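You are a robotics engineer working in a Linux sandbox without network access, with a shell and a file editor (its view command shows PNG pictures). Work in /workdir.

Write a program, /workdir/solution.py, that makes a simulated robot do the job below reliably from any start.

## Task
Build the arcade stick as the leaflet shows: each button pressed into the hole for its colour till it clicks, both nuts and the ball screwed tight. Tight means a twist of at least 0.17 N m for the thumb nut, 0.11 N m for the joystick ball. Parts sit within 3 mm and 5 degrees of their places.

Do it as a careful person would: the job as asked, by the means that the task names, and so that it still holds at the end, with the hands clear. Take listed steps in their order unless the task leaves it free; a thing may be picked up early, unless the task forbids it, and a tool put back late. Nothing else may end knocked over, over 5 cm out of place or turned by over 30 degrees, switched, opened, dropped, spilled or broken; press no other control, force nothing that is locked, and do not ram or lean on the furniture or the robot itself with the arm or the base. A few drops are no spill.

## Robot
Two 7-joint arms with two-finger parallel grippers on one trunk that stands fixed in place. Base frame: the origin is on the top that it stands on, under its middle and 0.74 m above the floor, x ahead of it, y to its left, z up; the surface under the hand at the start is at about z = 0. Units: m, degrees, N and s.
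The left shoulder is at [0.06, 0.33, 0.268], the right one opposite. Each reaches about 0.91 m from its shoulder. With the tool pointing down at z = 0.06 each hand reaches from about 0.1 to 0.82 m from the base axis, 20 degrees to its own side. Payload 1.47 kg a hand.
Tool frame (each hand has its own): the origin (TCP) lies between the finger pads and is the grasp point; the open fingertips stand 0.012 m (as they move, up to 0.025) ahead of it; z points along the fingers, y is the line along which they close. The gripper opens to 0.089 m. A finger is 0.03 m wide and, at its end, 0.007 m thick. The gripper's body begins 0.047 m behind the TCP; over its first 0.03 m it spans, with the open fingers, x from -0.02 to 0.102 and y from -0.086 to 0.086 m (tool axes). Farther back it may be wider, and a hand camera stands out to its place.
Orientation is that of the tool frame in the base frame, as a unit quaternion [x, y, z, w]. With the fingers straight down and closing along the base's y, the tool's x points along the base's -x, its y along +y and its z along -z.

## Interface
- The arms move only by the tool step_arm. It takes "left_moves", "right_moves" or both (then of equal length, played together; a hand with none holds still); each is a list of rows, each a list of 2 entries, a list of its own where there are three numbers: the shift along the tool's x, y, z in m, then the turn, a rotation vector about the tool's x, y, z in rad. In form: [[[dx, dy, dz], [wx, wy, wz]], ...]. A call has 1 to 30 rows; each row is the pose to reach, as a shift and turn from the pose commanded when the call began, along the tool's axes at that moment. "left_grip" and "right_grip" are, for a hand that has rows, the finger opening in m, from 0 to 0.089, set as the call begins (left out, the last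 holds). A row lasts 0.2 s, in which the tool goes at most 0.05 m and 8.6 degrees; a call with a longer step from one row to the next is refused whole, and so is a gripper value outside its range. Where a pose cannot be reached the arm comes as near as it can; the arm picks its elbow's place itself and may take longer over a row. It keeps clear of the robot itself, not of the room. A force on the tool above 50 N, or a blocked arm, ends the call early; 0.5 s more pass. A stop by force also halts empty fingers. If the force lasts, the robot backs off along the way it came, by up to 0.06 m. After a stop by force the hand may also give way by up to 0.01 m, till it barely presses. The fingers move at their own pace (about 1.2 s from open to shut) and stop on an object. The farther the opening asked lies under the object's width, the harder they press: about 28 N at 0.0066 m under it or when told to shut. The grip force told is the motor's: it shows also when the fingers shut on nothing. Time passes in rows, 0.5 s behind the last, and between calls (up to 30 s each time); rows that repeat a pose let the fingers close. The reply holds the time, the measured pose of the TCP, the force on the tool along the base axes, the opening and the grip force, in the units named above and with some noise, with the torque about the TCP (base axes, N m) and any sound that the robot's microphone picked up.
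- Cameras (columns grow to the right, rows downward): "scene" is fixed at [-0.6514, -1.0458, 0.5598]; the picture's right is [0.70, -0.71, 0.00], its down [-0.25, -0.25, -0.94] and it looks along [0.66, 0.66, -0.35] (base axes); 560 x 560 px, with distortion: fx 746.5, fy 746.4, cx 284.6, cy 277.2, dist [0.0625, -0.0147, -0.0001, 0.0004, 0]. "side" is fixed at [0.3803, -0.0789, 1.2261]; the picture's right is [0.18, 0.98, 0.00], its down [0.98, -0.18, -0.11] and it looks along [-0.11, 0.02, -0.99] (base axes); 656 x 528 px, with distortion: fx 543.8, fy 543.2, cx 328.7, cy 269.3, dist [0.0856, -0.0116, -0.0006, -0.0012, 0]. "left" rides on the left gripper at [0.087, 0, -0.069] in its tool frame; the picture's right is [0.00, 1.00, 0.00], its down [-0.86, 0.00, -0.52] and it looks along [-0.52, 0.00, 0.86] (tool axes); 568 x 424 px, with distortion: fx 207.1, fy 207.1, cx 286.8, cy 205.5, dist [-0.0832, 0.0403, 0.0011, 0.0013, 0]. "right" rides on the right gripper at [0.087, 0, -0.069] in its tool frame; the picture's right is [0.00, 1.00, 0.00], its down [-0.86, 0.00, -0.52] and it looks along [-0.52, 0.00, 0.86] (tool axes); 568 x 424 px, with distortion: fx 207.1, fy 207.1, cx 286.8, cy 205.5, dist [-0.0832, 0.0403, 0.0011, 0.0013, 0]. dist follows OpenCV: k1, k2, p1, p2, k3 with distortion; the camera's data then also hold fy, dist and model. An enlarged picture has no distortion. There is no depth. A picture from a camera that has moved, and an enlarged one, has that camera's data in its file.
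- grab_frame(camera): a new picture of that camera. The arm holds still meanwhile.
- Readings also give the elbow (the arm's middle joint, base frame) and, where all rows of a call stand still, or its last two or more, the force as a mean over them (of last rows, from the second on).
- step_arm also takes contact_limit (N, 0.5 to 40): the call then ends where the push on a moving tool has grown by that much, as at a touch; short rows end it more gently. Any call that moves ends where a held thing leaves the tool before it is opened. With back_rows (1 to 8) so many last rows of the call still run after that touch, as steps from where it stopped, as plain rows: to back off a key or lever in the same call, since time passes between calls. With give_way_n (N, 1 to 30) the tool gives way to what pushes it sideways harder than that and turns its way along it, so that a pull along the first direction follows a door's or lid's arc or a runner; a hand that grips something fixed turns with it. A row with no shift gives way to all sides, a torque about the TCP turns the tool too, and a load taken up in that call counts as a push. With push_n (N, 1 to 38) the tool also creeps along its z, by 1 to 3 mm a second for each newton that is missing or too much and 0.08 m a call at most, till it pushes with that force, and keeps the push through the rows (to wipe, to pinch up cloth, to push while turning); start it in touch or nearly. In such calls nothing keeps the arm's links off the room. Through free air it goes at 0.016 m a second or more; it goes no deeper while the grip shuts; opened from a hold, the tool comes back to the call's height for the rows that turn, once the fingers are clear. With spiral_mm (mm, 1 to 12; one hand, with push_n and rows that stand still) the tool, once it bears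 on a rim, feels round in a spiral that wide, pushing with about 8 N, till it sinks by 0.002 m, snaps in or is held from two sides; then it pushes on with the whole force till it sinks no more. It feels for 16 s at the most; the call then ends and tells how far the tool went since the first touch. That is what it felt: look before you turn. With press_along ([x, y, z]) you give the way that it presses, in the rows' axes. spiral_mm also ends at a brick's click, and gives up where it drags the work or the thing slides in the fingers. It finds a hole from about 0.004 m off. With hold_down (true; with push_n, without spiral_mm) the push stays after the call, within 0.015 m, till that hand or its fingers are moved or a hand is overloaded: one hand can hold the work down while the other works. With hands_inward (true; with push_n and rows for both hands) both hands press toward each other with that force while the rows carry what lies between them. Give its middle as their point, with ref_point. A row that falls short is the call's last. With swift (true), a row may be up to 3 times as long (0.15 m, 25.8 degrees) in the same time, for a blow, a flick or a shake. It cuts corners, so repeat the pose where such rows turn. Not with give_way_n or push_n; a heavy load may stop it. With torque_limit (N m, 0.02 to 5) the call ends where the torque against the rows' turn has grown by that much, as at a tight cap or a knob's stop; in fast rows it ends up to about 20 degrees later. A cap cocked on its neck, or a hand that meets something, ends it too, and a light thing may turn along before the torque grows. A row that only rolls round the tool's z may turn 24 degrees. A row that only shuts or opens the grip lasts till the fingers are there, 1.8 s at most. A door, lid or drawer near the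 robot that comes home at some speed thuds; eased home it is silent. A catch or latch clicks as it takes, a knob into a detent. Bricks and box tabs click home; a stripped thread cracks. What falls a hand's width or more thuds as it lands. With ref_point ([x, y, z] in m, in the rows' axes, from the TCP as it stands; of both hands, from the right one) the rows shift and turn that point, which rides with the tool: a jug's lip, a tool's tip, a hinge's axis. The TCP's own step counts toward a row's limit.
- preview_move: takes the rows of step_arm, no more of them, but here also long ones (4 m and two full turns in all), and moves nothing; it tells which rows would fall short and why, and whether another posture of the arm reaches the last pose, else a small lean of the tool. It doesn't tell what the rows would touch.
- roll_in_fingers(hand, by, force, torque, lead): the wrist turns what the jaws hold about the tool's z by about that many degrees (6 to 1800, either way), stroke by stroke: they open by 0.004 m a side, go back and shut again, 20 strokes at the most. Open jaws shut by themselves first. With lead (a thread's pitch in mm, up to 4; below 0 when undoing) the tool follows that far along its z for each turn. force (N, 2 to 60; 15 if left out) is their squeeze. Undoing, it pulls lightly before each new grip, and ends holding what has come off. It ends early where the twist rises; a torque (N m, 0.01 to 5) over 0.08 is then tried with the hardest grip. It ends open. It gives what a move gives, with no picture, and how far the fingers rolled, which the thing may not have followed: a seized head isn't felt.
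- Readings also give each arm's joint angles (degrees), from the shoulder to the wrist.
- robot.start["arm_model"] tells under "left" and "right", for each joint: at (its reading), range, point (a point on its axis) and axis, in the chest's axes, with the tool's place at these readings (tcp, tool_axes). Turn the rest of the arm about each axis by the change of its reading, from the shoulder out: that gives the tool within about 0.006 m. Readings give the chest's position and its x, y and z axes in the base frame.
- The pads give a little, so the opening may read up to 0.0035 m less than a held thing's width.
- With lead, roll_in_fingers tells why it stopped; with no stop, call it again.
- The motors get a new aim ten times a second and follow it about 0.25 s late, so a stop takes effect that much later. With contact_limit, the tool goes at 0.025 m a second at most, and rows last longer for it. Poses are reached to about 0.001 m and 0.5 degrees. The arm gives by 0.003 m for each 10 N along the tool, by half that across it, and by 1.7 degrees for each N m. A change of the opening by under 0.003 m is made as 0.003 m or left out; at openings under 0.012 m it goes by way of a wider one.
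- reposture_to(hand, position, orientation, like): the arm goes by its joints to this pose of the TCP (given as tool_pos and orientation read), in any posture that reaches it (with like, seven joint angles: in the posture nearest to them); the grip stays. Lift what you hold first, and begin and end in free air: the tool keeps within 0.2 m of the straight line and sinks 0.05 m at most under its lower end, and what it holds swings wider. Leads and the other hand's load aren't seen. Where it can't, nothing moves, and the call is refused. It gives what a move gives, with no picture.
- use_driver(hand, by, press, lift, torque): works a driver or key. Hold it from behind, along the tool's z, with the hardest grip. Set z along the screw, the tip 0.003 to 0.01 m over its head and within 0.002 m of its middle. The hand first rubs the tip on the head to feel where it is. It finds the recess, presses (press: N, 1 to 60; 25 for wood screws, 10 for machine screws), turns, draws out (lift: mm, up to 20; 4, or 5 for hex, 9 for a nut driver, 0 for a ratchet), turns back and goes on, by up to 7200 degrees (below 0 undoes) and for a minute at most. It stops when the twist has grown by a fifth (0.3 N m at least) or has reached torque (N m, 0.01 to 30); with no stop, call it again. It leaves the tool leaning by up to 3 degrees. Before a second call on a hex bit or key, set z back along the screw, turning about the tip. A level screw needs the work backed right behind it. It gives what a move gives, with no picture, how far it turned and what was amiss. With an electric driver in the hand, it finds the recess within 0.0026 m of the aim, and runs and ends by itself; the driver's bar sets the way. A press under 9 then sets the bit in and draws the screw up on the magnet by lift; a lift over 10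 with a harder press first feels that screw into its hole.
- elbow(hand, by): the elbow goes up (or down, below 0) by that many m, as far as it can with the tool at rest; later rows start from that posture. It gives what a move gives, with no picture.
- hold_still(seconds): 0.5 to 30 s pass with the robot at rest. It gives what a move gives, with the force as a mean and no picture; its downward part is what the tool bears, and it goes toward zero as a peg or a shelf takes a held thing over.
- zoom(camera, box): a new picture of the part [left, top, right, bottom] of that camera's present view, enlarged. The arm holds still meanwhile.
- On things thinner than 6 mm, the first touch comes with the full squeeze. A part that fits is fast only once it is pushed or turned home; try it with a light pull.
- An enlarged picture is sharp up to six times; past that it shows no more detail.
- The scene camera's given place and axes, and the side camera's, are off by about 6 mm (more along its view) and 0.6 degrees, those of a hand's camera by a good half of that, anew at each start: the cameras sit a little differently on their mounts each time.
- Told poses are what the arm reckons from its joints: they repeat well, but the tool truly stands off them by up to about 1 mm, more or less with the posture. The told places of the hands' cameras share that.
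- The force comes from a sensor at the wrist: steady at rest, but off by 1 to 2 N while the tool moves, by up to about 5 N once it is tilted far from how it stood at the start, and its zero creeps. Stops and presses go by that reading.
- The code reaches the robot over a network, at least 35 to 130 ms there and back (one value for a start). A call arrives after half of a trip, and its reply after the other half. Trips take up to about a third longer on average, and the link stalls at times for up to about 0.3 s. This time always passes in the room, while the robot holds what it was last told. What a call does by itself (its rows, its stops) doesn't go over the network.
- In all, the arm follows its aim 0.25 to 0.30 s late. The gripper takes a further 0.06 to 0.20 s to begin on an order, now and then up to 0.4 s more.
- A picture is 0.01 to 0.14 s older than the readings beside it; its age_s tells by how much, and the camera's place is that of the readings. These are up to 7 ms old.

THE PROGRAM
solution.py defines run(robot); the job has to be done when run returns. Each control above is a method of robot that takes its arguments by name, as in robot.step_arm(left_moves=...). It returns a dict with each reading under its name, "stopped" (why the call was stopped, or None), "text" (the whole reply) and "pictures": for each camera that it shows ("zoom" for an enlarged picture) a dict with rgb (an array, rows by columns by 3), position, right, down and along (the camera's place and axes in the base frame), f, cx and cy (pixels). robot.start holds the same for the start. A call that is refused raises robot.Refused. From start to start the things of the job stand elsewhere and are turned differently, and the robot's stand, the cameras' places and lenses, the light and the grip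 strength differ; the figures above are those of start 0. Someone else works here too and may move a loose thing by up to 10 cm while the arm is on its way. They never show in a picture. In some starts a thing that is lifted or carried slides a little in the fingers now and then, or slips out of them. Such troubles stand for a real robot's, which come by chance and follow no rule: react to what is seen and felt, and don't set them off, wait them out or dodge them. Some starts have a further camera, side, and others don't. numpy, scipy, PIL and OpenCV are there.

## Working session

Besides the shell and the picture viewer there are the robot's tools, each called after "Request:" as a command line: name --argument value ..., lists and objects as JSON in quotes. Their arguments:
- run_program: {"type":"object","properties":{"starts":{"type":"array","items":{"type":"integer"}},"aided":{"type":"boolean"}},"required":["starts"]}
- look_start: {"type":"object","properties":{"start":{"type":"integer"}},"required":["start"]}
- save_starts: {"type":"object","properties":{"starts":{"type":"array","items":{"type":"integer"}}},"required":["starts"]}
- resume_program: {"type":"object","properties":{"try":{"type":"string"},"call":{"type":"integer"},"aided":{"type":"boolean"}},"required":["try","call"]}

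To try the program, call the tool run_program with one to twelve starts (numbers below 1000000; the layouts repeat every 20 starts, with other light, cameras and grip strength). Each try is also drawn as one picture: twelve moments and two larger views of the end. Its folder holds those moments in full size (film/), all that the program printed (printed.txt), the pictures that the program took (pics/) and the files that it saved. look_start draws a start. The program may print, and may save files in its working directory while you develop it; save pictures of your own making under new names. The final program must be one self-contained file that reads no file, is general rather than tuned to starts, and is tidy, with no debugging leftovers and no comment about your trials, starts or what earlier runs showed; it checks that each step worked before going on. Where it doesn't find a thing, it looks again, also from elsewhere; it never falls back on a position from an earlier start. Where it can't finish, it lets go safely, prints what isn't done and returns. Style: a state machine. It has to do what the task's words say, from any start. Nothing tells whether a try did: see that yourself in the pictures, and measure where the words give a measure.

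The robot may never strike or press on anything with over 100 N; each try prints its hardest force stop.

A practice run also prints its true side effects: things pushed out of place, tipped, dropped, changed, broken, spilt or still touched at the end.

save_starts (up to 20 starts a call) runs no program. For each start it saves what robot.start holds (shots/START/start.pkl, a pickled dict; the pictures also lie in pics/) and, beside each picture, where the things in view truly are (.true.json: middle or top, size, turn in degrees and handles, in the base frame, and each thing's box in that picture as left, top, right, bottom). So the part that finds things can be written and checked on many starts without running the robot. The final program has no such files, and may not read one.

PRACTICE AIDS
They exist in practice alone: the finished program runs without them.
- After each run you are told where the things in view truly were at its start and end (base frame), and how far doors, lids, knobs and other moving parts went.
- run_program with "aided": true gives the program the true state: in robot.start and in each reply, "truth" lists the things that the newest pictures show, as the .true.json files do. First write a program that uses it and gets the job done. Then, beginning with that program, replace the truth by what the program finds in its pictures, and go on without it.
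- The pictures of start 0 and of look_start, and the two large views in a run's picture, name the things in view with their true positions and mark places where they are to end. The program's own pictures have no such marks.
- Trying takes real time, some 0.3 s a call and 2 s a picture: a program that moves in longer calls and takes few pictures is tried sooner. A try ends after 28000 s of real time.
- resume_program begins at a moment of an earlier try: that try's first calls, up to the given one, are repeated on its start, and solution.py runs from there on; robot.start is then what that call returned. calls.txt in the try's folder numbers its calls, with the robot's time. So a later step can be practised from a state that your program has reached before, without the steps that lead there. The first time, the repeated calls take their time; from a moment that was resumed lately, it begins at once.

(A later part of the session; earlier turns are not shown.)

```bash
cd /workdir && cat src/s6_plan.py src/s7_pilot.py
```

```text
# ---------------------------------------------------------------- which arm takes a part how, and by which way

PANEL_HOLE_PAIRS = [((-15, 5), (61, -20)), ((-15, 5), (23, -20)), ((-15, 5), (-15, -35)), ((-15, -35), (23, 20))]
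LEANS = (0, -30, 25, 60)  # from the camera nearly on the table to the gripper's back nearly on it
RELAY_COST = 3.0
THREAD_STROKE = 160


@dataclass
class Grasp:
    """The tool's pose in the part's frame; the fingers' opening round the part, on it, and as ordered for the grip."""
    tool: Pose
    opening: float
    width: float
    cost: float = 0.0
    can_seat: bool = True
    swing: float = 0.0
    shut: float = 0.0


@dataclass
class Move:
    arm: Arm
    grasp: Grasp
    start: Pose
    goal: Pose
    cost: float
    seats: bool = True


def pinch(frame, width, cost=0.0, can_seat=True):
    """The grasp that has the middle between the fingertips at frame."""
    return Grasp(frame @ Pose([0, 0, -fingertips(width)]), width + 20 * MM, width, cost, can_seat)


def panel_grasps(pose):
    """The leaning fingers dip a corner each into two holes."""
    depth = min(10.5 * MM, pose.p[2] + 2 * MM)
    for pair in PANEL_HOLE_PAIRS:
        for a, b in (np.array(pair) * MM, np.array(pair[::-1]) * MM):
            span = gap(a, b)
            tool = tool_at([*(a + b) / 2, -depth], heading(b - a) + 90, 45) @ Pose([15 * MM, 0, -fingertips(span - 30 * MM)])
            for swing in (0, 30, -30, 60, -60):
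                yield Grasp(tool, span - 9 * MM, span - 27 * MM, 0.05 / span + abs(swing) / 60, True, swing, span - 37 * MM)


def leaning_grasps(part, yaw):
    """The fingers take the part's waist with their lower corner, which stays off what the part rests on."""
    kind = part.kind
    tilt = part.pose.tilt if kind is not BOARD and part.pose.tilt > 2 else 0
    support = part.pose(UP * CARD.z1)[2] if kind is BOARD else part.skin[:, 2].min()
    depth = part.pose(UP * kind.waist * MM)[2] - support - 1.5 * MM
    from_tip = np.clip(0.45 * depth, 3.5 * MM, 7 * MM)
    for lean, side in itertools.product(LEANS, (1, -1) if 0 < tilt < 178 else (1,)):
        sine, cosine = abs(np.sin(np.radians(lean))), np.cos(np.radians(lean))
        from_edge = min(15 * MM, (depth - from_tip * cosine) / max(sine, 1e-6))
        if from_edge > 3 * MM and (lean or tilt):
            frame = tool_at(UP * kind.waist * MM, yaw, lean - side * tilt) @ Pose([np.sign(lean) * (15 * MM - from_edge), 0, from_tip])
            yield pinch(frame, kind.girth * MM, 0.5 + abs(lean) / 100, False)


def grasps(part):
    kind = part.kind
    if kind is PANEL:
        yield from panel_grasps(part.pose)
        return
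    for yaw in (0, 180) if kind is BOARD else (0,):
        yield pinch(tool_at(UP * kind.tips * MM, yaw), kind.width * MM)
        yield from leaning_grasps(part, yaw)
    for yaw in (90, 270) if kind is BOARD else ():
        yield pinch(tool_at(UP * kind.tips * MM, yaw), 2 * BLOCK.half[0], 0.5)
    if kind in SMALL_KINDS and 60 < part.pose.tilt < 120:
        length = kind.skin[:, 2].max()
        for side in (1, -1):
            by_its_ends = Pose([5 * MM, 0, length / 2], np.array([[0, side, 0], [0, 0, side], [1, 0, 0]]).T)
            yield pinch(by_its_ends, length, 1.0, False)


def release_opening(kind, grasp):
    """Just wide enough to let go."""
    return grasp.opening - 3 * MM if kind is PANEL else grasp.width + (12 if kind in (BOARD, JOYSTICK) else 7) * MM


def ramp(value, scale):
    return np.maximum(0.0, value / scale) ** 2


class Planner:
    """Chooses the arm, the grasp and the place to bring a part to."""

    def __init__(self, arms, scene):
        self.arms, self.scene = arms, scene
        self.failed = []

    def other(self, arm):
        return next(other for other in self.arms if other is not arm)

    def distance_cost(self, arm, point):
        radius, apart = gap(point, arm.base), gap(point, self.other(arm).base)
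        return ramp(0.22 - radius, 0.05) + ramp(0.125 - radius, 0.004) + ramp(radius - 0.55, 0.06) + ramp(0.26 - apart, 0.035)

    def strain(self, arm, tool, swing):
        """How awkward a pose is for an arm."""
        cost = self.distance_cost(arm, tool([0, 0, -0.2]))
        q = None if cost > 12 else arm.chain.posture(tool, swing)
        if q is None:
            return np.inf
        tried = [difference(tool, pose) for who, pose in self.failed if who is arm]
        return (cost + turned_over(q) + (q[6] / 150) ** 4 + ramp(abs(q[4]) - 70, 60) * (not turned_over(q))
                + sum(4.0 for distance, angle in tried if distance < 25 * MM and angle < 20))

    def best_pose(self, arm, grasp, poses, bodies, slack=0.5 * MM, turn=None):
        """The cost and the best of these poses of a part.

        The fingers may reach a few times slack below the table, and turn is the hand's wanted turn."""
        tools = [pose @ grasp.tool for pose in poses]
        skin = gripper_skin(grasp.opening)
        points = np.array([tool(skin) for tool in tools])
        costs = ramp(-points[..., 2].min(axis=1), slack)
        costs[costs > 6] = np.inf
        known, unknown = self.scene.clearance(points[costs < np.inf], bodies)
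        costs[costs < np.inf] += 4 * np.exp(-known / (3 * MM)) + 4 * np.exp(-unknown / (12 * MM))
        costs += ramp(np.array([abs(tool.R[2, 1]) for tool in tools]) - 0.2, 0.15)
        if turn is not None:
            costs += [((arm.bearing(tool)[2] - turn) / 20) ** 2 for tool in tools]
        best = (np.inf, poses[0])
        for k in np.argsort(costs):
            if costs[k] < best[0]:
                best = min(best, (costs[k] + self.strain(arm, tools[k], grasp.swing), poses[k]), key=lambda entry: entry[0])
        return best

    def moves(self, arm, part, goals, seats):
        """The ways of bringing a part to one of the goals in one grip."""
        kind, bodies = part.kind, self.scene.bodies(but=part)
        for grasp in grasps(part):
            if seats and not grasp.can_seat:
                continue
            first, start = self.best_pose(arm, grasp, kind.same_poses(part.pose), bodies)
            if first < np.inf:
                slim = replace(grasp, opening=release_opening(kind, grasp))
                turn = THREAD_STROKE / 2 if seats and kind in TIGHT else None
                second, end = self.best_pose(arm, slim, goals, bodies, 5 * MM, turn)
                if second < np.inf and (kind is not PANEL or self.same_posture(arm, grasp, start, end)):
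                    yield Move(arm, grasp, start, end, first + second + grasp.cost, seats)

    @staticmethod
    def same_posture(arm, grasp, start, end):
        """Whether the wrist needn't turn over between the two."""
        a, b = (arm.chain.posture(pose @ grasp.tool, grasp.swing) for pose in (start, end))
        return abs(a[2] - b[2]) < 20 and abs(a[4] - b[4]) < 130 and abs(a[6] - b[6]) < 170

    def rest_for(self, part, arm, then):
        """A free place where arm can put the part down and then can take it up; a toppled part needs more room."""
        places, room = self.scene.free_places(part.kind.radius + 20 * MM, part)
        toppled = part.pose.tilt > 45
        costs = (self.distance_cost(arm, places) + self.distance_cost(then, places) + gap(places, part.pose.p)
                 + gap(places, self.scene.case.p) + ramp(0.05 + 0.04 * toppled - room, 0.03)
                 + toppled * ramp(0.36 - gap(places, arm.base), 0.05))
        return flat(*places[np.argmin(costs)], self.scene.case.yaw) if len(places) else None

    def rest_near(self, part, arm, grasp):
        """A free place and turn for putting down a part that is in the hand."""
        rest = self.rest_for(part, arm, arm)
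        cost, pose = (np.inf, None) if rest is None else self.best_pose(
            arm, grasp, part.kind.same_poses(rest), self.scene.bodies(), 5 * MM)
        return pose if cost < np.inf else part.pose

    def relays(self, part, seat):
        """Moves that put the part down again: within better reach, upright, or on its side on the way to that."""
        kind = part.kind
        then = min(self.arms, key=lambda arm: self.distance_cost(arm, seat.p))
        for arm in self.arms:
            rest = self.rest_for(part, arm, then)
            if rest is None:
                continue
            moved = Part(kind, rest)
            onward = min((move.cost for move in self.moves(then, moved, kind.same_poses(seat), True)), default=np.inf)
            choices = [(RELAY_COST, kind.same_poses(rest))]
            if part.pose.tilt > 45:
                across = heading(rest.p - arm.base) + np.array([90, -90])
                choices.append((5 * RELAY_COST, [kind.resting(rest.p, yaw, 90) @ flat(0, 0, 0, spin)
                                                 for yaw in across for spin in (0, 180)]))
            for extra, goals in choices:
                for move in self.moves(arm, part, goals, False):
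                    yield replace(move, cost=move.cost + extra + onward)

    def plan(self, part, goal, seats=True):
        """The best next move for a part on its way to a goal."""
        options = [move for arm in self.arms for move in self.moves(arm, part, part.kind.same_poses(goal), seats)]
        if part.kind is not PANEL and min((move.cost for move in options), default=np.inf) > RELAY_COST:
            options += self.relays(part, goal)
        return min((move for move in options if move.cost < np.inf), key=lambda move: move.cost, default=None)


class Router:
    """Finds ways for the hand. They are made of knots: azimuth and radius round the arm's base, and share of the turn."""

    def __init__(self, planner):
        self.planner, self.scene, self.grid = planner, planner.scene, planner.scene.grid

    def routes(self, arm, end, load=None):
        """Lists of poses from the arm's aim to end, the best first. load is a held part and the tool's pose in its frame.

        A held part stays low and off holes and other parts, so that it comes to no harm if it falls."""
        part, grip = load or (None, None)
        skin, tops = gripper_skin(arm.width), self.scene.tops(but=part)
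        ways = [self.ring_way(arm, end, 0.0, 1.0), self.ring_way(arm, end, 0.26, 0.40)]
        if part is None:
            tops = np.maximum(tops, max((other.skin[:, 2].max() for other in self.scene.loose), default=0.0)) + 7 * MM
        else:
            skin = np.concatenate([skin, grip.inverse()(part.kind.skin)])
            ways += [self.safe_way(arm, end, part.kind.radius, tops)] * (part.kind is not PANEL)
        tops = cv2.dilate(np.where(tops > 0.3, 0.07, tops), disc(3)) + 5 * MM
        paths = [self.lifted(self.sweep(arm, end, knots), skin, tops, part is None) + [end] for knots in ways]
        peaks = [max(pose.p[2] for pose in path) for path in paths]
        return paths[2:] + (paths[:2] if peaks[0] < peaks[1] + 30 * MM else paths[1::-1])

    @staticmethod
    def ring_way(arm, end, inner, outer):
        """In or out to a ring between these radii, round it, and on to end."""
        (azimuth0, radius0, _), (azimuth1, radius1, _) = arm.bearing(arm.aim), arm.bearing(end)
        ring0, ring1 = np.clip([radius0, radius1], inner, outer)
        return np.array([[azimuth0, radius0, 0], [azimuth0, ring0, 0], [azimuth1, ring1, 1], [azimuth1, radius1, 1]])

    def safe_way(self, arm, end, radius, tops):
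        """The way along which a part of that radius would fall least far."""
        cover = disc((max(radius, 22 * MM) + 20 * MM) / self.grid.step)
        needed = np.maximum(cv2.dilate(tops, cover), cv2.dilate(tops, disc(0.13 / self.grid.step)) - 0.08)
        fall = needed - cv2.erode(tops, cover)
        cost = 1 + fall / (6 * MM) + 5 * np.minimum(self.planner.distance_cost(arm, self.grid.xy), 100)
        places = uniform_filter1d(self.grid.cheapest_way(cost, arm.aim.p, end.p), 5, axis=0, mode="nearest")
        places = np.vstack([arm.aim.p[:2], places[4:-3:4], end.p[:2]]) - arm.base[:2]
        return np.column_stack([heading(places.T), gap(places, [0, 0]), np.linspace(0, 1, len(places))])

    @staticmethod
    def sweep(arm, end, knots):
        """Poses at short steps along the knots; a tool that leans far turns the short way."""
        start = arm.aim
        (azimuth0, _, turn0), (azimuth1, _, turn1) = arm.bearing(start), arm.bearing(end)
        if start.R[2, 2] > -0.8:
            turn1 = turn0 + azimuth0 - azimuth1 + wrap(tool_yaw(end) - tool_yaw(start))
        leans = [Pose(R=about_z(-tool_yaw(pose)) @ pose.R) for pose in (start, end)]
        turning = abs(turn1 - turn0) + difference(*leans)[1]
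        poses = [start]
        for a, b in zip(knots, knots[1:]):
            swing, stretch, share = np.abs(b - a)
            count = int(np.ceil(max(np.hypot(np.radians(swing) * max(a[1], b[1]), stretch) / 0.024, (swing + share * turning) / 8)))
            for azimuth, radius, share in np.linspace(a, b, count + 1)[1:]:
                place = arm.polar(azimuth, radius, start.p[2] + (end.p[2] - start.p[2]) * share).p
                poses.append(Pose(place, about_z(azimuth + 180 + turn0 + (turn1 - turn0) * share) @ between(*leans, share).R))
        return poses

    def lifted(self, poses, skin, tops, no_lower):
        """The poses, each at the height at which these points of the hand clear the tops."""
        points = np.array([pose(skin) for pose in poses])
        heights = np.array([pose.p[2] for pose in poses])
        needed = maximum_filter1d(heights + (self.grid.read(tops, points) - points[..., 2]).max(axis=1), 3)
        needed = np.maximum(needed, heights) if no_lower else needed
        return [pose.raised(height - pose.p[2]) for pose, height in zip(poses, needed)]


# ---------------------------------------------------------------- getting about and looking round

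HUB_Z = 0.2
LOOKOUT_Z = 0.33


class Pilot:
    """Takes one hand at a time from place to place, while the other waits aside."""

    def __init__(self, planner):
        self.planner, self.scene, self.router = planner, planner.scene, Router(planner)

    @staticmethod
    def hub(arm, tool):
        """A pose high over the table, near the tool's, where the arm can change its posture."""
        radii = gap([tool.p, tool([0, 0, -0.2])], arm.base)
        outward = max(0.26 - radii.min(), min(0.0, 0.42 - radii.max()))
        return tool.shifted(unit((tool.p - arm.base) * [1, 1, 0]) * outward + UP * max(0.0, HUB_Z - tool.p[2]))

    def follow(self, arm, target, height, load):
        """Goes by rows to that height over target, if they also reach down to it; tells whether they do."""
        for path in self.router.routes(arm, target.raised(height), load):
            if arm.can_follow(path + [target]):
                arm.move(*path, speed=0.2 if load is None else 0.125)
                return True
        return False

    def withdraw(self, arm, load=None):
        """Goes to where the arm can change its posture."""
        hub = self.hub(arm, arm.aim)
        if difference(hub, arm.aim)[0] < 15 * MM:
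            return
        above = arm.aim.raised(hub.p[2] - arm.aim.p[2])
        if not any(self.follow(arm, goal, 0.0, load) for goal in (hub, above)):
            arm.raise_elbow()
            arm.glide(self.router.routes(arm, hub, load)[0])
        if arm.aim.p[2] < HUB_Z - 30 * MM:
            raise Trouble(f"the {arm.name} hand does not get clear")

    def park(self, arm):
        if not arm.parked:
            self.withdraw(arm)
            beside_case = 0.0 if self.scene.case is None else self.scene.case.p[1] + 0.12
            azimuth = -65 if arm.name == "right" else np.degrees(np.arcsin(np.clip(beside_case / 0.38, -0.1, 0.95)))
            arm.reposture(arm.polar(azimuth, 0.38, LOOKOUT_Z))
            arm.parked = True

    def wake(self, arm):
        self.park(self.planner.other(arm))
        arm.parked = False

    def visit(self, arm, lookout, at_once=False):
        """Goes to a pose high over the table; tells whether the arm got there."""
        self.wake(arm)
        if not at_once:
            self.withdraw(arm)
        try:
            arm.reposture(lookout)
        except Trouble:
            return False
        return True

    def travel(self, arm, target, height, swing=0, load=None, opening=None):
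        """Goes to that height over target, in a posture that gets down to it."""
        self.wake(arm)
        if load is not None and self.follow(arm, target, height, load):
            return
        self.withdraw(arm, load)
        if opening is not None and abs(opening - arm.width) > 3 * MM:
            arm.grip(opening)
        hub, posture = self.hub(arm, target), arm.chain.posture(target, swing)
        ways = [(hub, arm.chain.posture(hub, swing)), (target.raised(HUB_Z - target.p[2]), posture)]
        for hub, posture in ways[::-1] if posture is not None and turned_over(posture) else ways:
            try:
                arm.reposture(hub, posture)
            except Trouble:
                if load is not None and not arm.holds:
                    raise
                continue
            if self.follow(arm, target, height, load):
                return
        raise Trouble(f"the {arm.name} arm finds no way to its place")


class Scout:
    """Finds the parts and the leaflet's colour plan, and enters them in the scene."""

    def __init__(self, pilot):
        self.pilot, self.scene, self.arms = pilot, pilot.scene, pilot.planner.arms
        self.hues = None
        self.lost = None  # the kind that may lie in any way, and on the case too
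        self.dismissed = []

    def lookouts(self, arm, radius=0.36, turn=0, lean=22):
        """A fan of poses that overlooks the arm's share of the table."""
        side = 1 if arm.name == "left" else -1
        poses = [arm.polar(side * azimuth, radius, LOOKOUT_Z, turn, lean) for azimuth in range(-75, 101, 25)]
        return [pose for pose in poses if abs(pose.p[1] - self.scene.case.p[1]) < 0.6]

    def arm_for(self, place):
        return min(self.arms, key=lambda arm: self.pilot.planner.distance_cost(arm, place) + arm.parked)

    def lookouts_over(self, place, arm):
        """Poses that look down on place from three sides."""
        azimuth, radius, _ = arm.bearing(Pose(place))
        z = 0.25 if self.lost is PANEL else HUB_Z
        return [arm.polar(azimuth, np.clip(radius, 0.26, 0.52), z, turn) for turn in (0, 120, -120)]

    def look(self, arm):
        view = arm.look()
        self.scene.carve(view)
        self.notice_plates(arm, view)
        for corners in leaflet_plans(view) if self.hues is None else []:
            self.hues = self.hues or read_plan(arm.zoom(corners, 8 * MM))
        self.notice_blobs(arm, view, Grid(view.pose.p - 0.42, view.pose.p + 0.42, 2 * MM), 0)
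        if self.scene.covered and self.lost in SMALL_KINDS and self.scene.lacks(self.lost):
            self.notice_blobs(arm, view, Grid(self.scene.case.p - 0.18, self.scene.case.p + 0.18, 2 * MM), PANEL_Z)

    def notice_plates(self, arm, view):
        for kind, usual, others in ((PANEL, 28, (4, 50, 70)), (BOARD, 8, (20, 45))):
            if self.scene.lacks(kind):
                fit = find_plate(kind, view, [usual], False)
                if kind is self.lost and fit.support < 0.85:
                    fit = find_plate(kind, view, [usual, *others], True)
                if fit.support > 0.6:
                    zoom = arm.zoom(fit.pose(kind.skin), 8 * MM)
                    fit = best_fit(kind.model, either_way(fit.pose), [zoom], lying_freedom(kind, fit.pose), 3 * MM)
                    self.scene.add(Part(kind, fit.pose))

    def notice_blobs(self, arm, view, grid, level):
        """Looks closer at what may be a missing part, and at what has turned up on the bare table."""
        scene = self.scene
        known = scene.bodies() + [(scene.case, [CASE])] * (level == 0)
        for hue, place, area in blobs(view, grid, level * MM, known):
            kinds = [JOYSTICK] if hue == "grey" and area > 2000 else [kind for kind in SMALL_KINDS if kind.hue == hue]
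            if level:
                levels = {kind: (PANEL_Z, PANEL_Z - 21) for kind in kinds if kind is self.lost and scene.over_case(place)}
            else:
                wanted = any(scene.lacks(kind) for kind in kinds) or scene.grid.read(scene.heights, place) == 0
                levels = {kind: kind.rests for kind in kinds if wanted and not scene.over_case(place)}
            if levels and self.is_new(place) and not self.examine(arm, [place], levels, 65 if area > 2000 else 40):
                self.dismissed.append(place)

    def is_new(self, place):
        known = any(gap(part.pose(part.kind.middle), place) < min(part.kind.radius, 35 * MM) + 3 * MM for part in self.scene.loose)
        in_reach = place[0] > -0.08 and min(gap(place, arm.base) for arm in self.arms) < 0.72
        return in_reach and not known and sum(gap(place, other) < 15 * MM for other in self.dismissed) < 3

    def examine(self, arm, places, levels, margin):
        """Enters the part that an enlarged view shows at one of the places; tells whether there is one."""
        on_case = self.scene.over_case(places[0])
        blockers = [body for body in self.scene.assembly() if body[1] in (CASE_HULL, PANEL.hull) and on_case]
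        part = identify(arm.zoom(places, margin * MM), places, levels, self.lost, blockers)
        if part is None or self.scene.is_seated(part):
            return False
        self.scene.add(part)
        return True

    def examine_case(self, arm, seat, near):
        """Looks for the lost part where it makes no patch of its own: at its seat, and in the open case."""
        kind = seat.kind
        if kind in (BOARD, PANEL) or not self.scene.lacks(kind) or not self.scene.over_case(near):
            return
        middle, z = seat.pose(kind.middle), seat.pose.p[2] / MM
        if gap(middle, near) < 50 * MM:
            self.examine(arm, [middle], {kind: (z, z + 4) + (z + 24.5,) * (kind is DUST_WASHER)}, 45)
        if kind is JOYSTICK and self.scene.lacks(kind):
            steps = np.array([0, -14, 14, -28, 28]) * MM
            self.examine(arm, [np.array([near[0] + x, near[1] + y, 0.03]) for x in steps for y in steps], {kind: (11,)}, 45)

    def search_round(self, seat, near):
        """Looks for a lost part round the place where it was last."""
        arm = self.arm_for(near)
        for lookout in self.lookouts_over(near, arm):
            if self.scene.lacks(seat.kind) and self.pilot.visit(arm, lookout):
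                self.look(arm)
                self.examine_case(arm, seat, near)

    def search(self, found, near):
        """Looks from more and more places, first at what lies round near, till found() holds."""
        for radius, turn, lean in ((0.36, 0, 22), (0.30, 0, 0), (0.40, 90, 0), (0.40, -90, 0), (0.42, 180, 15)):
            self.dismissed = []
            for arm in sorted(self.arms, key=lambda arm: gap(arm.base, near)):
                for lookout in sorted(self.lookouts(arm, radius, turn, lean), key=lambda pose: gap(pose.p, near)):
                    if self.pilot.visit(arm, lookout):
                        self.look(arm)
                    if found():
                        return True
        return False

    def find_bore(self, ball):
        """Sets the ball's pose by its bore; tells whether that shows from any side."""
        arm = self.arm_for(ball.pose.p)
        for lookout in self.lookouts_over(ball.pose.p, arm):
            if self.pilot.visit(arm, lookout):
                view = arm.zoom(ball.skin, 10 * MM)
                upright = Pose(ball.pose(BALL_CENTRE) - BALL_CENTRE)
                ball.pose = fit_model(ball_model, upright, [view], freedom((5, 5, 2), (0, 0, 0)), 6 * MM).pose
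                pose = ball_attitude(view, ball.pose)
                if pose is not None:
                    ball.pose = pose
                    return True
        return False
```

```bash
cd /workdir && cat src/s3_arm.py src/s5_scene.py
```

```text
# ---------------------------------------------------------------- kinematics

TOOL_DOWN = np.diag([-1.0, 1.0, -1.0])


def tool_at(p, yaw, lean=0.0):
    """The tool pointing down with its camera looking toward yaw; lean tips the wrist that way, camera on top."""
    return Pose(p, tipped(yaw, lean) @ TOOL_DOWN)


def tool_yaw(tool):
    return heading(tool.R[:, 1]) - 90


class Chain:
    """The kinematics of one arm. Angles are in degrees."""

    def __init__(self, model, chest):
        self.zero = np.array(model["at"], float)
        self.limits = np.array(model["range"], float) + np.outer([8, 8, 8, 0, 8, 8, 8], [1, -1])
        self.points = chest(model["point"])
        self.axes = unit(np.array(model["axis"], float)) @ chest.R.T
        self.tool = chest @ Pose(model["tcp"], Rotation.from_matrix(np.array(model["tool_axes"]).T).as_matrix())
        self.shoulder = self.points[1]

    def forward(self, q):
        """The tool's pose, and a point on each joint's axis and the axis."""
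        R, p = np.eye(3), np.zeros(3)
        points, axes = np.empty((7, 3)), np.empty((7, 3))
        for i, angle in enumerate(np.radians(q - self.zero)):
            points[i], axes[i] = R @ self.points[i] + p, R @ self.axes[i]
            R = R @ rotation(self.axes[i] * angle)
            p = points[i] - R @ self.points[i]
        return Pose(p, R) @ self.tool, points, axes

    def follow(self, target, q, free):
        """The posture next to q that reaches target by the free joints, or None."""
        q = np.array(q, float)
        for _ in range(30):
            tool, points, axes = self.forward(q)
            error = np.concatenate([target.p - tool.p, 0.3 * cv2.Rodrigues(target.R @ tool.R.T)[0][:, 0]])
            size = np.linalg.norm(error)
            if size < 0.8 * MM:
                return q
            jacobian = np.vstack([np.cross(axes, tool.p - points).T, 0.3 * axes.T]) * free
            step = jacobian.T @ np.linalg.solve(jacobian @ jacobian.T + 1e-4 * np.eye(6), error * min(1, 0.1 / size))
            q += np.degrees(step)
        return None

    def settle(self, target, q, fixed):
        """The posture of q's sort that reaches target with one joint fixed, if it is within the joints' ranges."""
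        q = np.array(q, float)
        tool = self.forward(q)[0]
        turn = heading(target([0, 0, -0.2]) - self.shoulder) - heading(tool([0, 0, -0.2]) - self.shoulder)
        q[0] = wrap(turn) * self.axes[0, 2]
        tool, _, axes = self.forward(q)
        q[6] = wrap(tool_yaw(target) - tool_yaw(tool)) * np.sign(axes[6, 2])
        q = self.follow(target, q, np.arange(7) != fixed)
        if q is not None:
            q[6] = wrap(q[6])
            if np.all((self.limits[:, 0] < q) & (q < self.limits[:, 1])):
                return q
        return None

    def posture(self, target, swing=0):
        """The elbow up, or swung aside by that angle; close to the base the wrist is turned over. None: no reach."""
        q = self.settle(target, [0, 0, swing, 120, 0, 60, 0], 2)
        if q is None and gap(target.p, self.shoulder) < 0.23 and target.R[2, 2] < -0.99:
            over = [self.settle(target, [0, -20, 0, 160, side * 155, -35, 0], 4) for side in (1, -1)]
            return min((q for q in over if q is not None), key=lambda q: abs(q[6]), default=None)
        return q


def turned_over(posture):
    return posture[5] < -15


def between(a, b, share):
    return Pose(a.p + (b.p - a.p) * share, a.R @ rotation(rotation_vector(a.R.T @ b.R) * share))


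def difference(a, b):
    """The distance and the angle between two poses."""
    return np.linalg.norm(a.p - b.p), np.degrees(np.linalg.norm(rotation_vector(a.R.T @ b.R)))


# ---------------------------------------------------------------- one arm and its camera

class Trouble(Exception):
    """Something did not go as meant; the step has to be taken up again."""


ROW_SECONDS = 0.2
GIVE = 0.38 * MM  # for each newton along the tool


class Arm:
    """Moves one arm and keeps track of the pose that it was last told, its aim."""

    def __init__(self, robot, name):
        self.robot, self.name, self.reply = robot, name, robot.start
        chest = Pose(robot.start["chest position"], np.array(robot.start["chest axes"]).T)
        self.chain = Chain(robot.start["arm_model"][name], chest)
        self.base = self.chain.shoulder * [1, 1, 0]
        self.aim, self.aim_is_exact = self.tool, True
        self.parked = False
        self.clicks = 0
        self.mount = np.zeros(6)
        self.gains = np.ones(3)
        self.lens = View(robot.start["pictures"][name], OPEN)

    def reading(self, key):
        return np.array(self.reply[f"{self.name}_{key}"], float)

    @property
    def tool(self):
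        return Pose(self.reading("tool_pos"), Rotation.from_quat(self.reading("orientation")).as_matrix())

    @property
    def width(self):
        return float(self.reading("width"))

    @property
    def holds(self):
        return self.width > 5 * MM and self.reading("finger_force") > 8

    def call(self, control, **arguments):
        try:
            reply = getattr(self.robot, control)(**arguments)
        except self.robot.Refused as refusal:
            raise Trouble(f"{control} was refused: {refusal}")
        if f"{self.name}_tool_pos" in reply:
            self.reply = reply
        self.clicks += "snap" in reply["text"]
        return reply

    def rows(self, poses):
        steps = [self.aim.inverse() @ pose for pose in poses]
        return {f"{self.name}_moves": [[step.p.tolist(), rotation_vector(step.R).tolist()] for step in steps]}

    def play(self, poses, grip=None, **options):
        """One call of rows; tells whether the tool went all the way."""
        if grip is not None:
            options[f"{self.name}_grip"] = float(np.clip(grip, 0, OPEN))
        reply = self.call("step_arm", **self.rows(poses), **options)
        distance, angle = difference(self.tool, poses[-1])
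        arrived = not reply["stopped"] and distance < (4 if self.aim_is_exact else 8) * MM and angle < 3
        went_far = difference(self.aim, poses[-1])[0] > 10 * MM
        self.aim = poses[-1] if arrived and (self.aim_is_exact or not went_far) else self.tool
        self.aim_is_exact |= went_far or bool(reply["stopped"])
        return arrived

    def push(self, poses, force, **options):
        """Rows under a push along the tool, which is eased off after them."""
        reply = self.call("step_arm", **self.rows(poses), push_n=force, **options)
        self.aim, self.aim_is_exact = self.tool.raised(-GIVE * max(self.reading("ft_force")[2], 0)), False
        if reply["stopped"] and "spiral_mm" not in options:
            raise Trouble(f"the {self.name} hand's push was stopped: {reply['stopped']}")
        self.play([self.tool] * 2)
        self.aim_is_exact = False

    def glide(self, path, speed=0.15, **options):
        """Goes straight from pose to pose; tells whether it got to the last."""
        poses = []
        for start, end in zip([self.aim] + path, path):
            distance, angle = difference(start, end)
            count = max(1, int(np.ceil(max(distance / (speed * ROW_SECONDS), angle / 8.2))))
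            poses += [between(start, end, (k + 1) / count) for k in range(count)]
        poses.append(path[-1])
        return all(self.play(poses[k:k + 21], **options) for k in range(0, len(poses), 21))

    def move(self, *path, **options):
        if not self.glide(list(path), **options):
            raise Trouble(f"the {self.name} hand was stopped short: {self.reply['stopped'] or 'out of reach'}")

    def feel(self, target, force):
        """Goes slowly toward target till it is there or touches something; tells whether it got there."""
        return self.glide([target], contact_limit=force)

    def spin(self, degrees):
        """Turns the tool, which points down, to the left about its own axis."""
        count = max(1, int(np.ceil(abs(degrees) / 20)))
        if not self.play([self.aim @ flat(0, 0, 0, -degrees * min(1, (k + 1) / count)) for k in range(count + 2)]):
            raise Trouble(f"the {self.name} hand does not turn")

    def can_follow(self, path):
        picked = np.unique(np.linspace(0, len(path) - 1, 30).round().astype(int))
        return "fall short" not in self.call("preview_move", **self.rows([path[k] for k in picked]))["text"]

    def grip(self, opening):
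        self.play([self.aim] * 3, opening)

    def reposture(self, target, posture=None):
        posture = self.chain.posture(target) if posture is None else posture
        if posture is None:
            raise Trouble(f"the {self.name} arm has no posture for its place")
        reply = self.call("reposture_to", hand=self.name, position=target.p.tolist(),
                          orientation=Rotation.from_matrix(target.R).as_quat().tolist(), like=posture.tolist())
        distance, angle = difference(self.tool, target)
        if reply["stopped"] or distance > 4 * MM or angle > 3:
            self.aim = self.tool
            raise Trouble(f"the {self.name} arm did not get to its place: {reply['stopped']}")
        self.aim, self.aim_is_exact = target, True

    def roll(self, by, torque):
        """Grips, screws on and opens; tells whether the twist has risen to that torque."""
        reply = self.call("roll_in_fingers", hand=self.name, by=by, torque=torque, lead=1)
        self.aim, self.aim_is_exact = self.tool, False
        return "twist" in reply["text"]

    def raise_elbow(self):
        self.call("elbow", hand=self.name, by=0.15)

    def polar(self, azimuth, radius, z, turn=0.0, lean=0.0):
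        """A pose round the arm's own base; with no turn the camera is outboard."""
        return tool_at(self.base + about_z(azimuth)[:, 0] * radius + UP * z, azimuth + 180 + turn, lean)

    def bearing(self, tool):
        """The azimuth, radius and turn of a pose round the arm's own base."""
        azimuth = heading(tool.p - self.base)
        return azimuth, gap(tool.p, self.base), wrap(tool_yaw(tool) - azimuth - 180)

    def look(self):
        return View(self.call("grab_frame", camera=self.name)["pictures"][self.name], self.width, self.mount, self.gains)

    def zoom(self, points, margin):
        """An enlarged picture that takes in these points and a margin round them."""
        local = (self.tool @ CAMERA_IN_TOOL).nudged(self.mount).inverse()(np.reshape(points, (-1, 3)))
        pixels, size = self.lens.pixels(local), self.lens.size
        spare = (margin * self.lens.focal[0] / np.maximum(local[:, 2], 0.02))[:, None]
        low, high = (pixels - spare).min(axis=0), (pixels + spare).max(axis=0)
        extent = size * np.clip(((high - low) / size).max(), 1 / 6, 0.95)
        corner = np.clip((low + high - extent) / 2, 0, size - extent)
        reply = self.call("zoom", camera=self.name, box=[int(v) for v in (*corner, *(corner + extent))])
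        return View(reply["pictures"]["zoom"], self.width, self.mount, self.gains)


# ---------------------------------------------------------------- what stands where

LEVELS = np.array([0, 10, 20, 30, 40, 50, 65, 80, 100, 125, 150, 200]) * MM
STAND_Z = 30 * MM  # the wooden stands of the parts are lower than this
ARM_BASE = [cylinder(0, 0, 130, 0, 15), cylinder(0, 0, 100, 0, 350), box(-75, 0, 70, 70, 0, 70)]
POLE = [cylinder(0, 0, 110, 0, 15), box(-30, 0, 130, 60, 0, 70), cylinder(0, 0, 40, 0, 900)]
CASE_HULL = ([box(0, 0, 280, 160, 0, FLOOR_Z)] + POSTS + [cylinder(*at, 6, RIM_Z, STUD_Z) for at in STUDS_AT]
             + [box(137 * side, 0, 6, 160, 0, RIM_Z) for side in (1, -1)]
             + [box(0, 77 * side, 280, 6, 0, RIM_Z) for side in (1, -1)]
             + [POCKET] + [cylinder(x, 28, 5, FLOOR_Z, 20.5) for x in (-22, 102)])


class Scene:
    """The case, the loose and the seated parts, and bounds on the height of everything else."""

    def __init__(self, bases):
        self.grid = Grid((-0.25, -1.1), (0.95, 1.1), 4 * MM)
        self.heights = np.full(self.grid.xy.shape[:2], LEVELS[-1])  # of what isn't wood
        self.votes = np.zeros(self.heights.shape)  # above 0 where the wood is the table's, not a stand's
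        self.room = None
        self.robot = [(Pose(base), ARM_BASE) for base in bases] + [(Pose(), POLE)]
        for body in self.robot:
            self.erase(*body)
        self.case = None
        self.loose = []
        self.seated = []

    @property
    def covered(self):
        return any(part.kind is PANEL for part in self.seated)

    def lacks(self, kind):
        return sum(part.kind is kind for part in self.loose + self.seated) < KIT[kind]

    def over_case(self, point):
        return CASE.covers(self.case.inverse()(point))

    def is_seated(self, part):
        """Whether what was taken for that part is a button or a nut in its seat."""
        middle = self.case.inverse()(part.pose(part.kind.middle))
        return any(gap(other.pose.p, middle) < 10 * MM for other in self.seated if other.kind not in LAID_IN)

    def carve(self, view):
        """Nothing is higher than a ray that reaches the wood. The stands' wood is redder than the table's."""
        pixels = np.stack(np.meshgrid(*(np.arange(0, size, 4) + 1.5 for size in view.size)), axis=-1)
        clear = cv2.resize(np.uint8(view.sees(view.on_plane(pixels, 0))), view.size, interpolation=cv2.INTER_NEAREST)
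        wood = cv2.erode(np.uint8(wood_mask(view.rgb)) & cv2.erode(clear, disc(4)), disc(1))
        vote = wood * np.clip((chroma(cv2.GaussianBlur(view.rgb, (0, 0), 1.5))[..., 1] - 0.007) / 0.005, -1, 1)
        for z in LEVELS[::-1]:
            pixels = np.float32(view.project(self.grid.points(z)))
            free = cv2.remap(wood, pixels, None, cv2.INTER_NEAREST) > 0
            self.heights[free] = np.minimum(self.heights[free], z)
        self.votes += cv2.remap(vote, pixels, None, cv2.INTER_NEAREST)
        self.room = None

    def erase(self, pose, solids):
        """A known body takes the place of the heights round it."""
        points = pose(np.concatenate([solid.skin() for solid in solids]))
        self.grid.paint(self.heights, points, 0, 20 * MM)
        if points[:, 2].min() < 4 * MM and solids is not BOARD.hull:
            self.grid.paint(self.votes, points, 10, 14 * MM)
        self.room = None

    def add(self, part):
        middle = part.pose(part.kind.middle)
        self.loose = [other for other in self.loose if other.kind.radius > 2 * part.kind.radius
                      or gap(other.pose(other.kind.middle), middle) > 15 * MM] + [part]
        self.erase(*part.body)

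    def assembly(self):
        """The bodies of the case and of the parts in their seats."""
        return [(self.case, CASE_HULL)] + [(self.case @ part.pose, part.kind.hull) for part in self.seated]

    def bodies(self, but=None):
        return self.robot + self.assembly() + [part.body for part in self.loose if part is not but]

    def clearance(self, points, bodies):
        """How far each set of points, along the last but one axis, is from the bodies and from unknown things."""
        if self.room is None:
            self.room = np.dstack([cv2.distanceTransform(np.uint8(self.heights < z), cv2.DIST_L2, 3)
                                   for z in LEVELS[1:]]) * self.grid.step
        unknown = np.maximum(self.grid.read(self.room, points), points[..., 2:] - LEVELS[1:]).min(axis=-1)
        known = np.full(unknown.shape, 0.1)
        for pose, solids in bodies:
            near = gap(points, pose.p) < 0.22
            local = pose.inverse()(points[near])
            for solid in solids:
                known[near] = np.minimum(known[near], solid.distance(local))
        return known.min(axis=-1), unknown.min(axis=-1)

    def tops(self, but=None):
        """The height of what stands on each cell; an empty hole in the panel counts as a deep pit."""
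        tops = np.zeros(self.heights.shape)
        skins = [pose(solid.skin()) for pose, solids in self.bodies(but) for solid in solids]
        for points in sorted(skins, key=lambda points: points[:, 2].max()):
            self.grid.paint(tops, points, points[:, 2].max())
        unknown = np.maximum(self.heights, STAND_Z * (self.votes <= 0))
        tops = np.maximum(tops, cv2.morphologyEx(unknown, cv2.MORPH_OPEN, np.ones((3, 3))))
        for at in [START_AT] + BUTTONS_AT if self.covered else []:
            if self.grid.read(tops, self.case(np.array([*at, 0]) * MM)) < (PANEL_Z + 4) * MM:
                self.grid.paint(tops, self.case(HOLES[at].skin()), -0.05)
        return tops

    def free_places(self, radius, but):
        """Places on the bare table with that much room round them, and how much more they have."""
        room = cv2.distanceTransform(np.uint8(self.tops(but) == 0), cv2.DIST_L2, 3)[::5, ::5] * self.grid.step - radius
        return self.grid.points()[::5, ::5][room > 0], room[room > 0]
```

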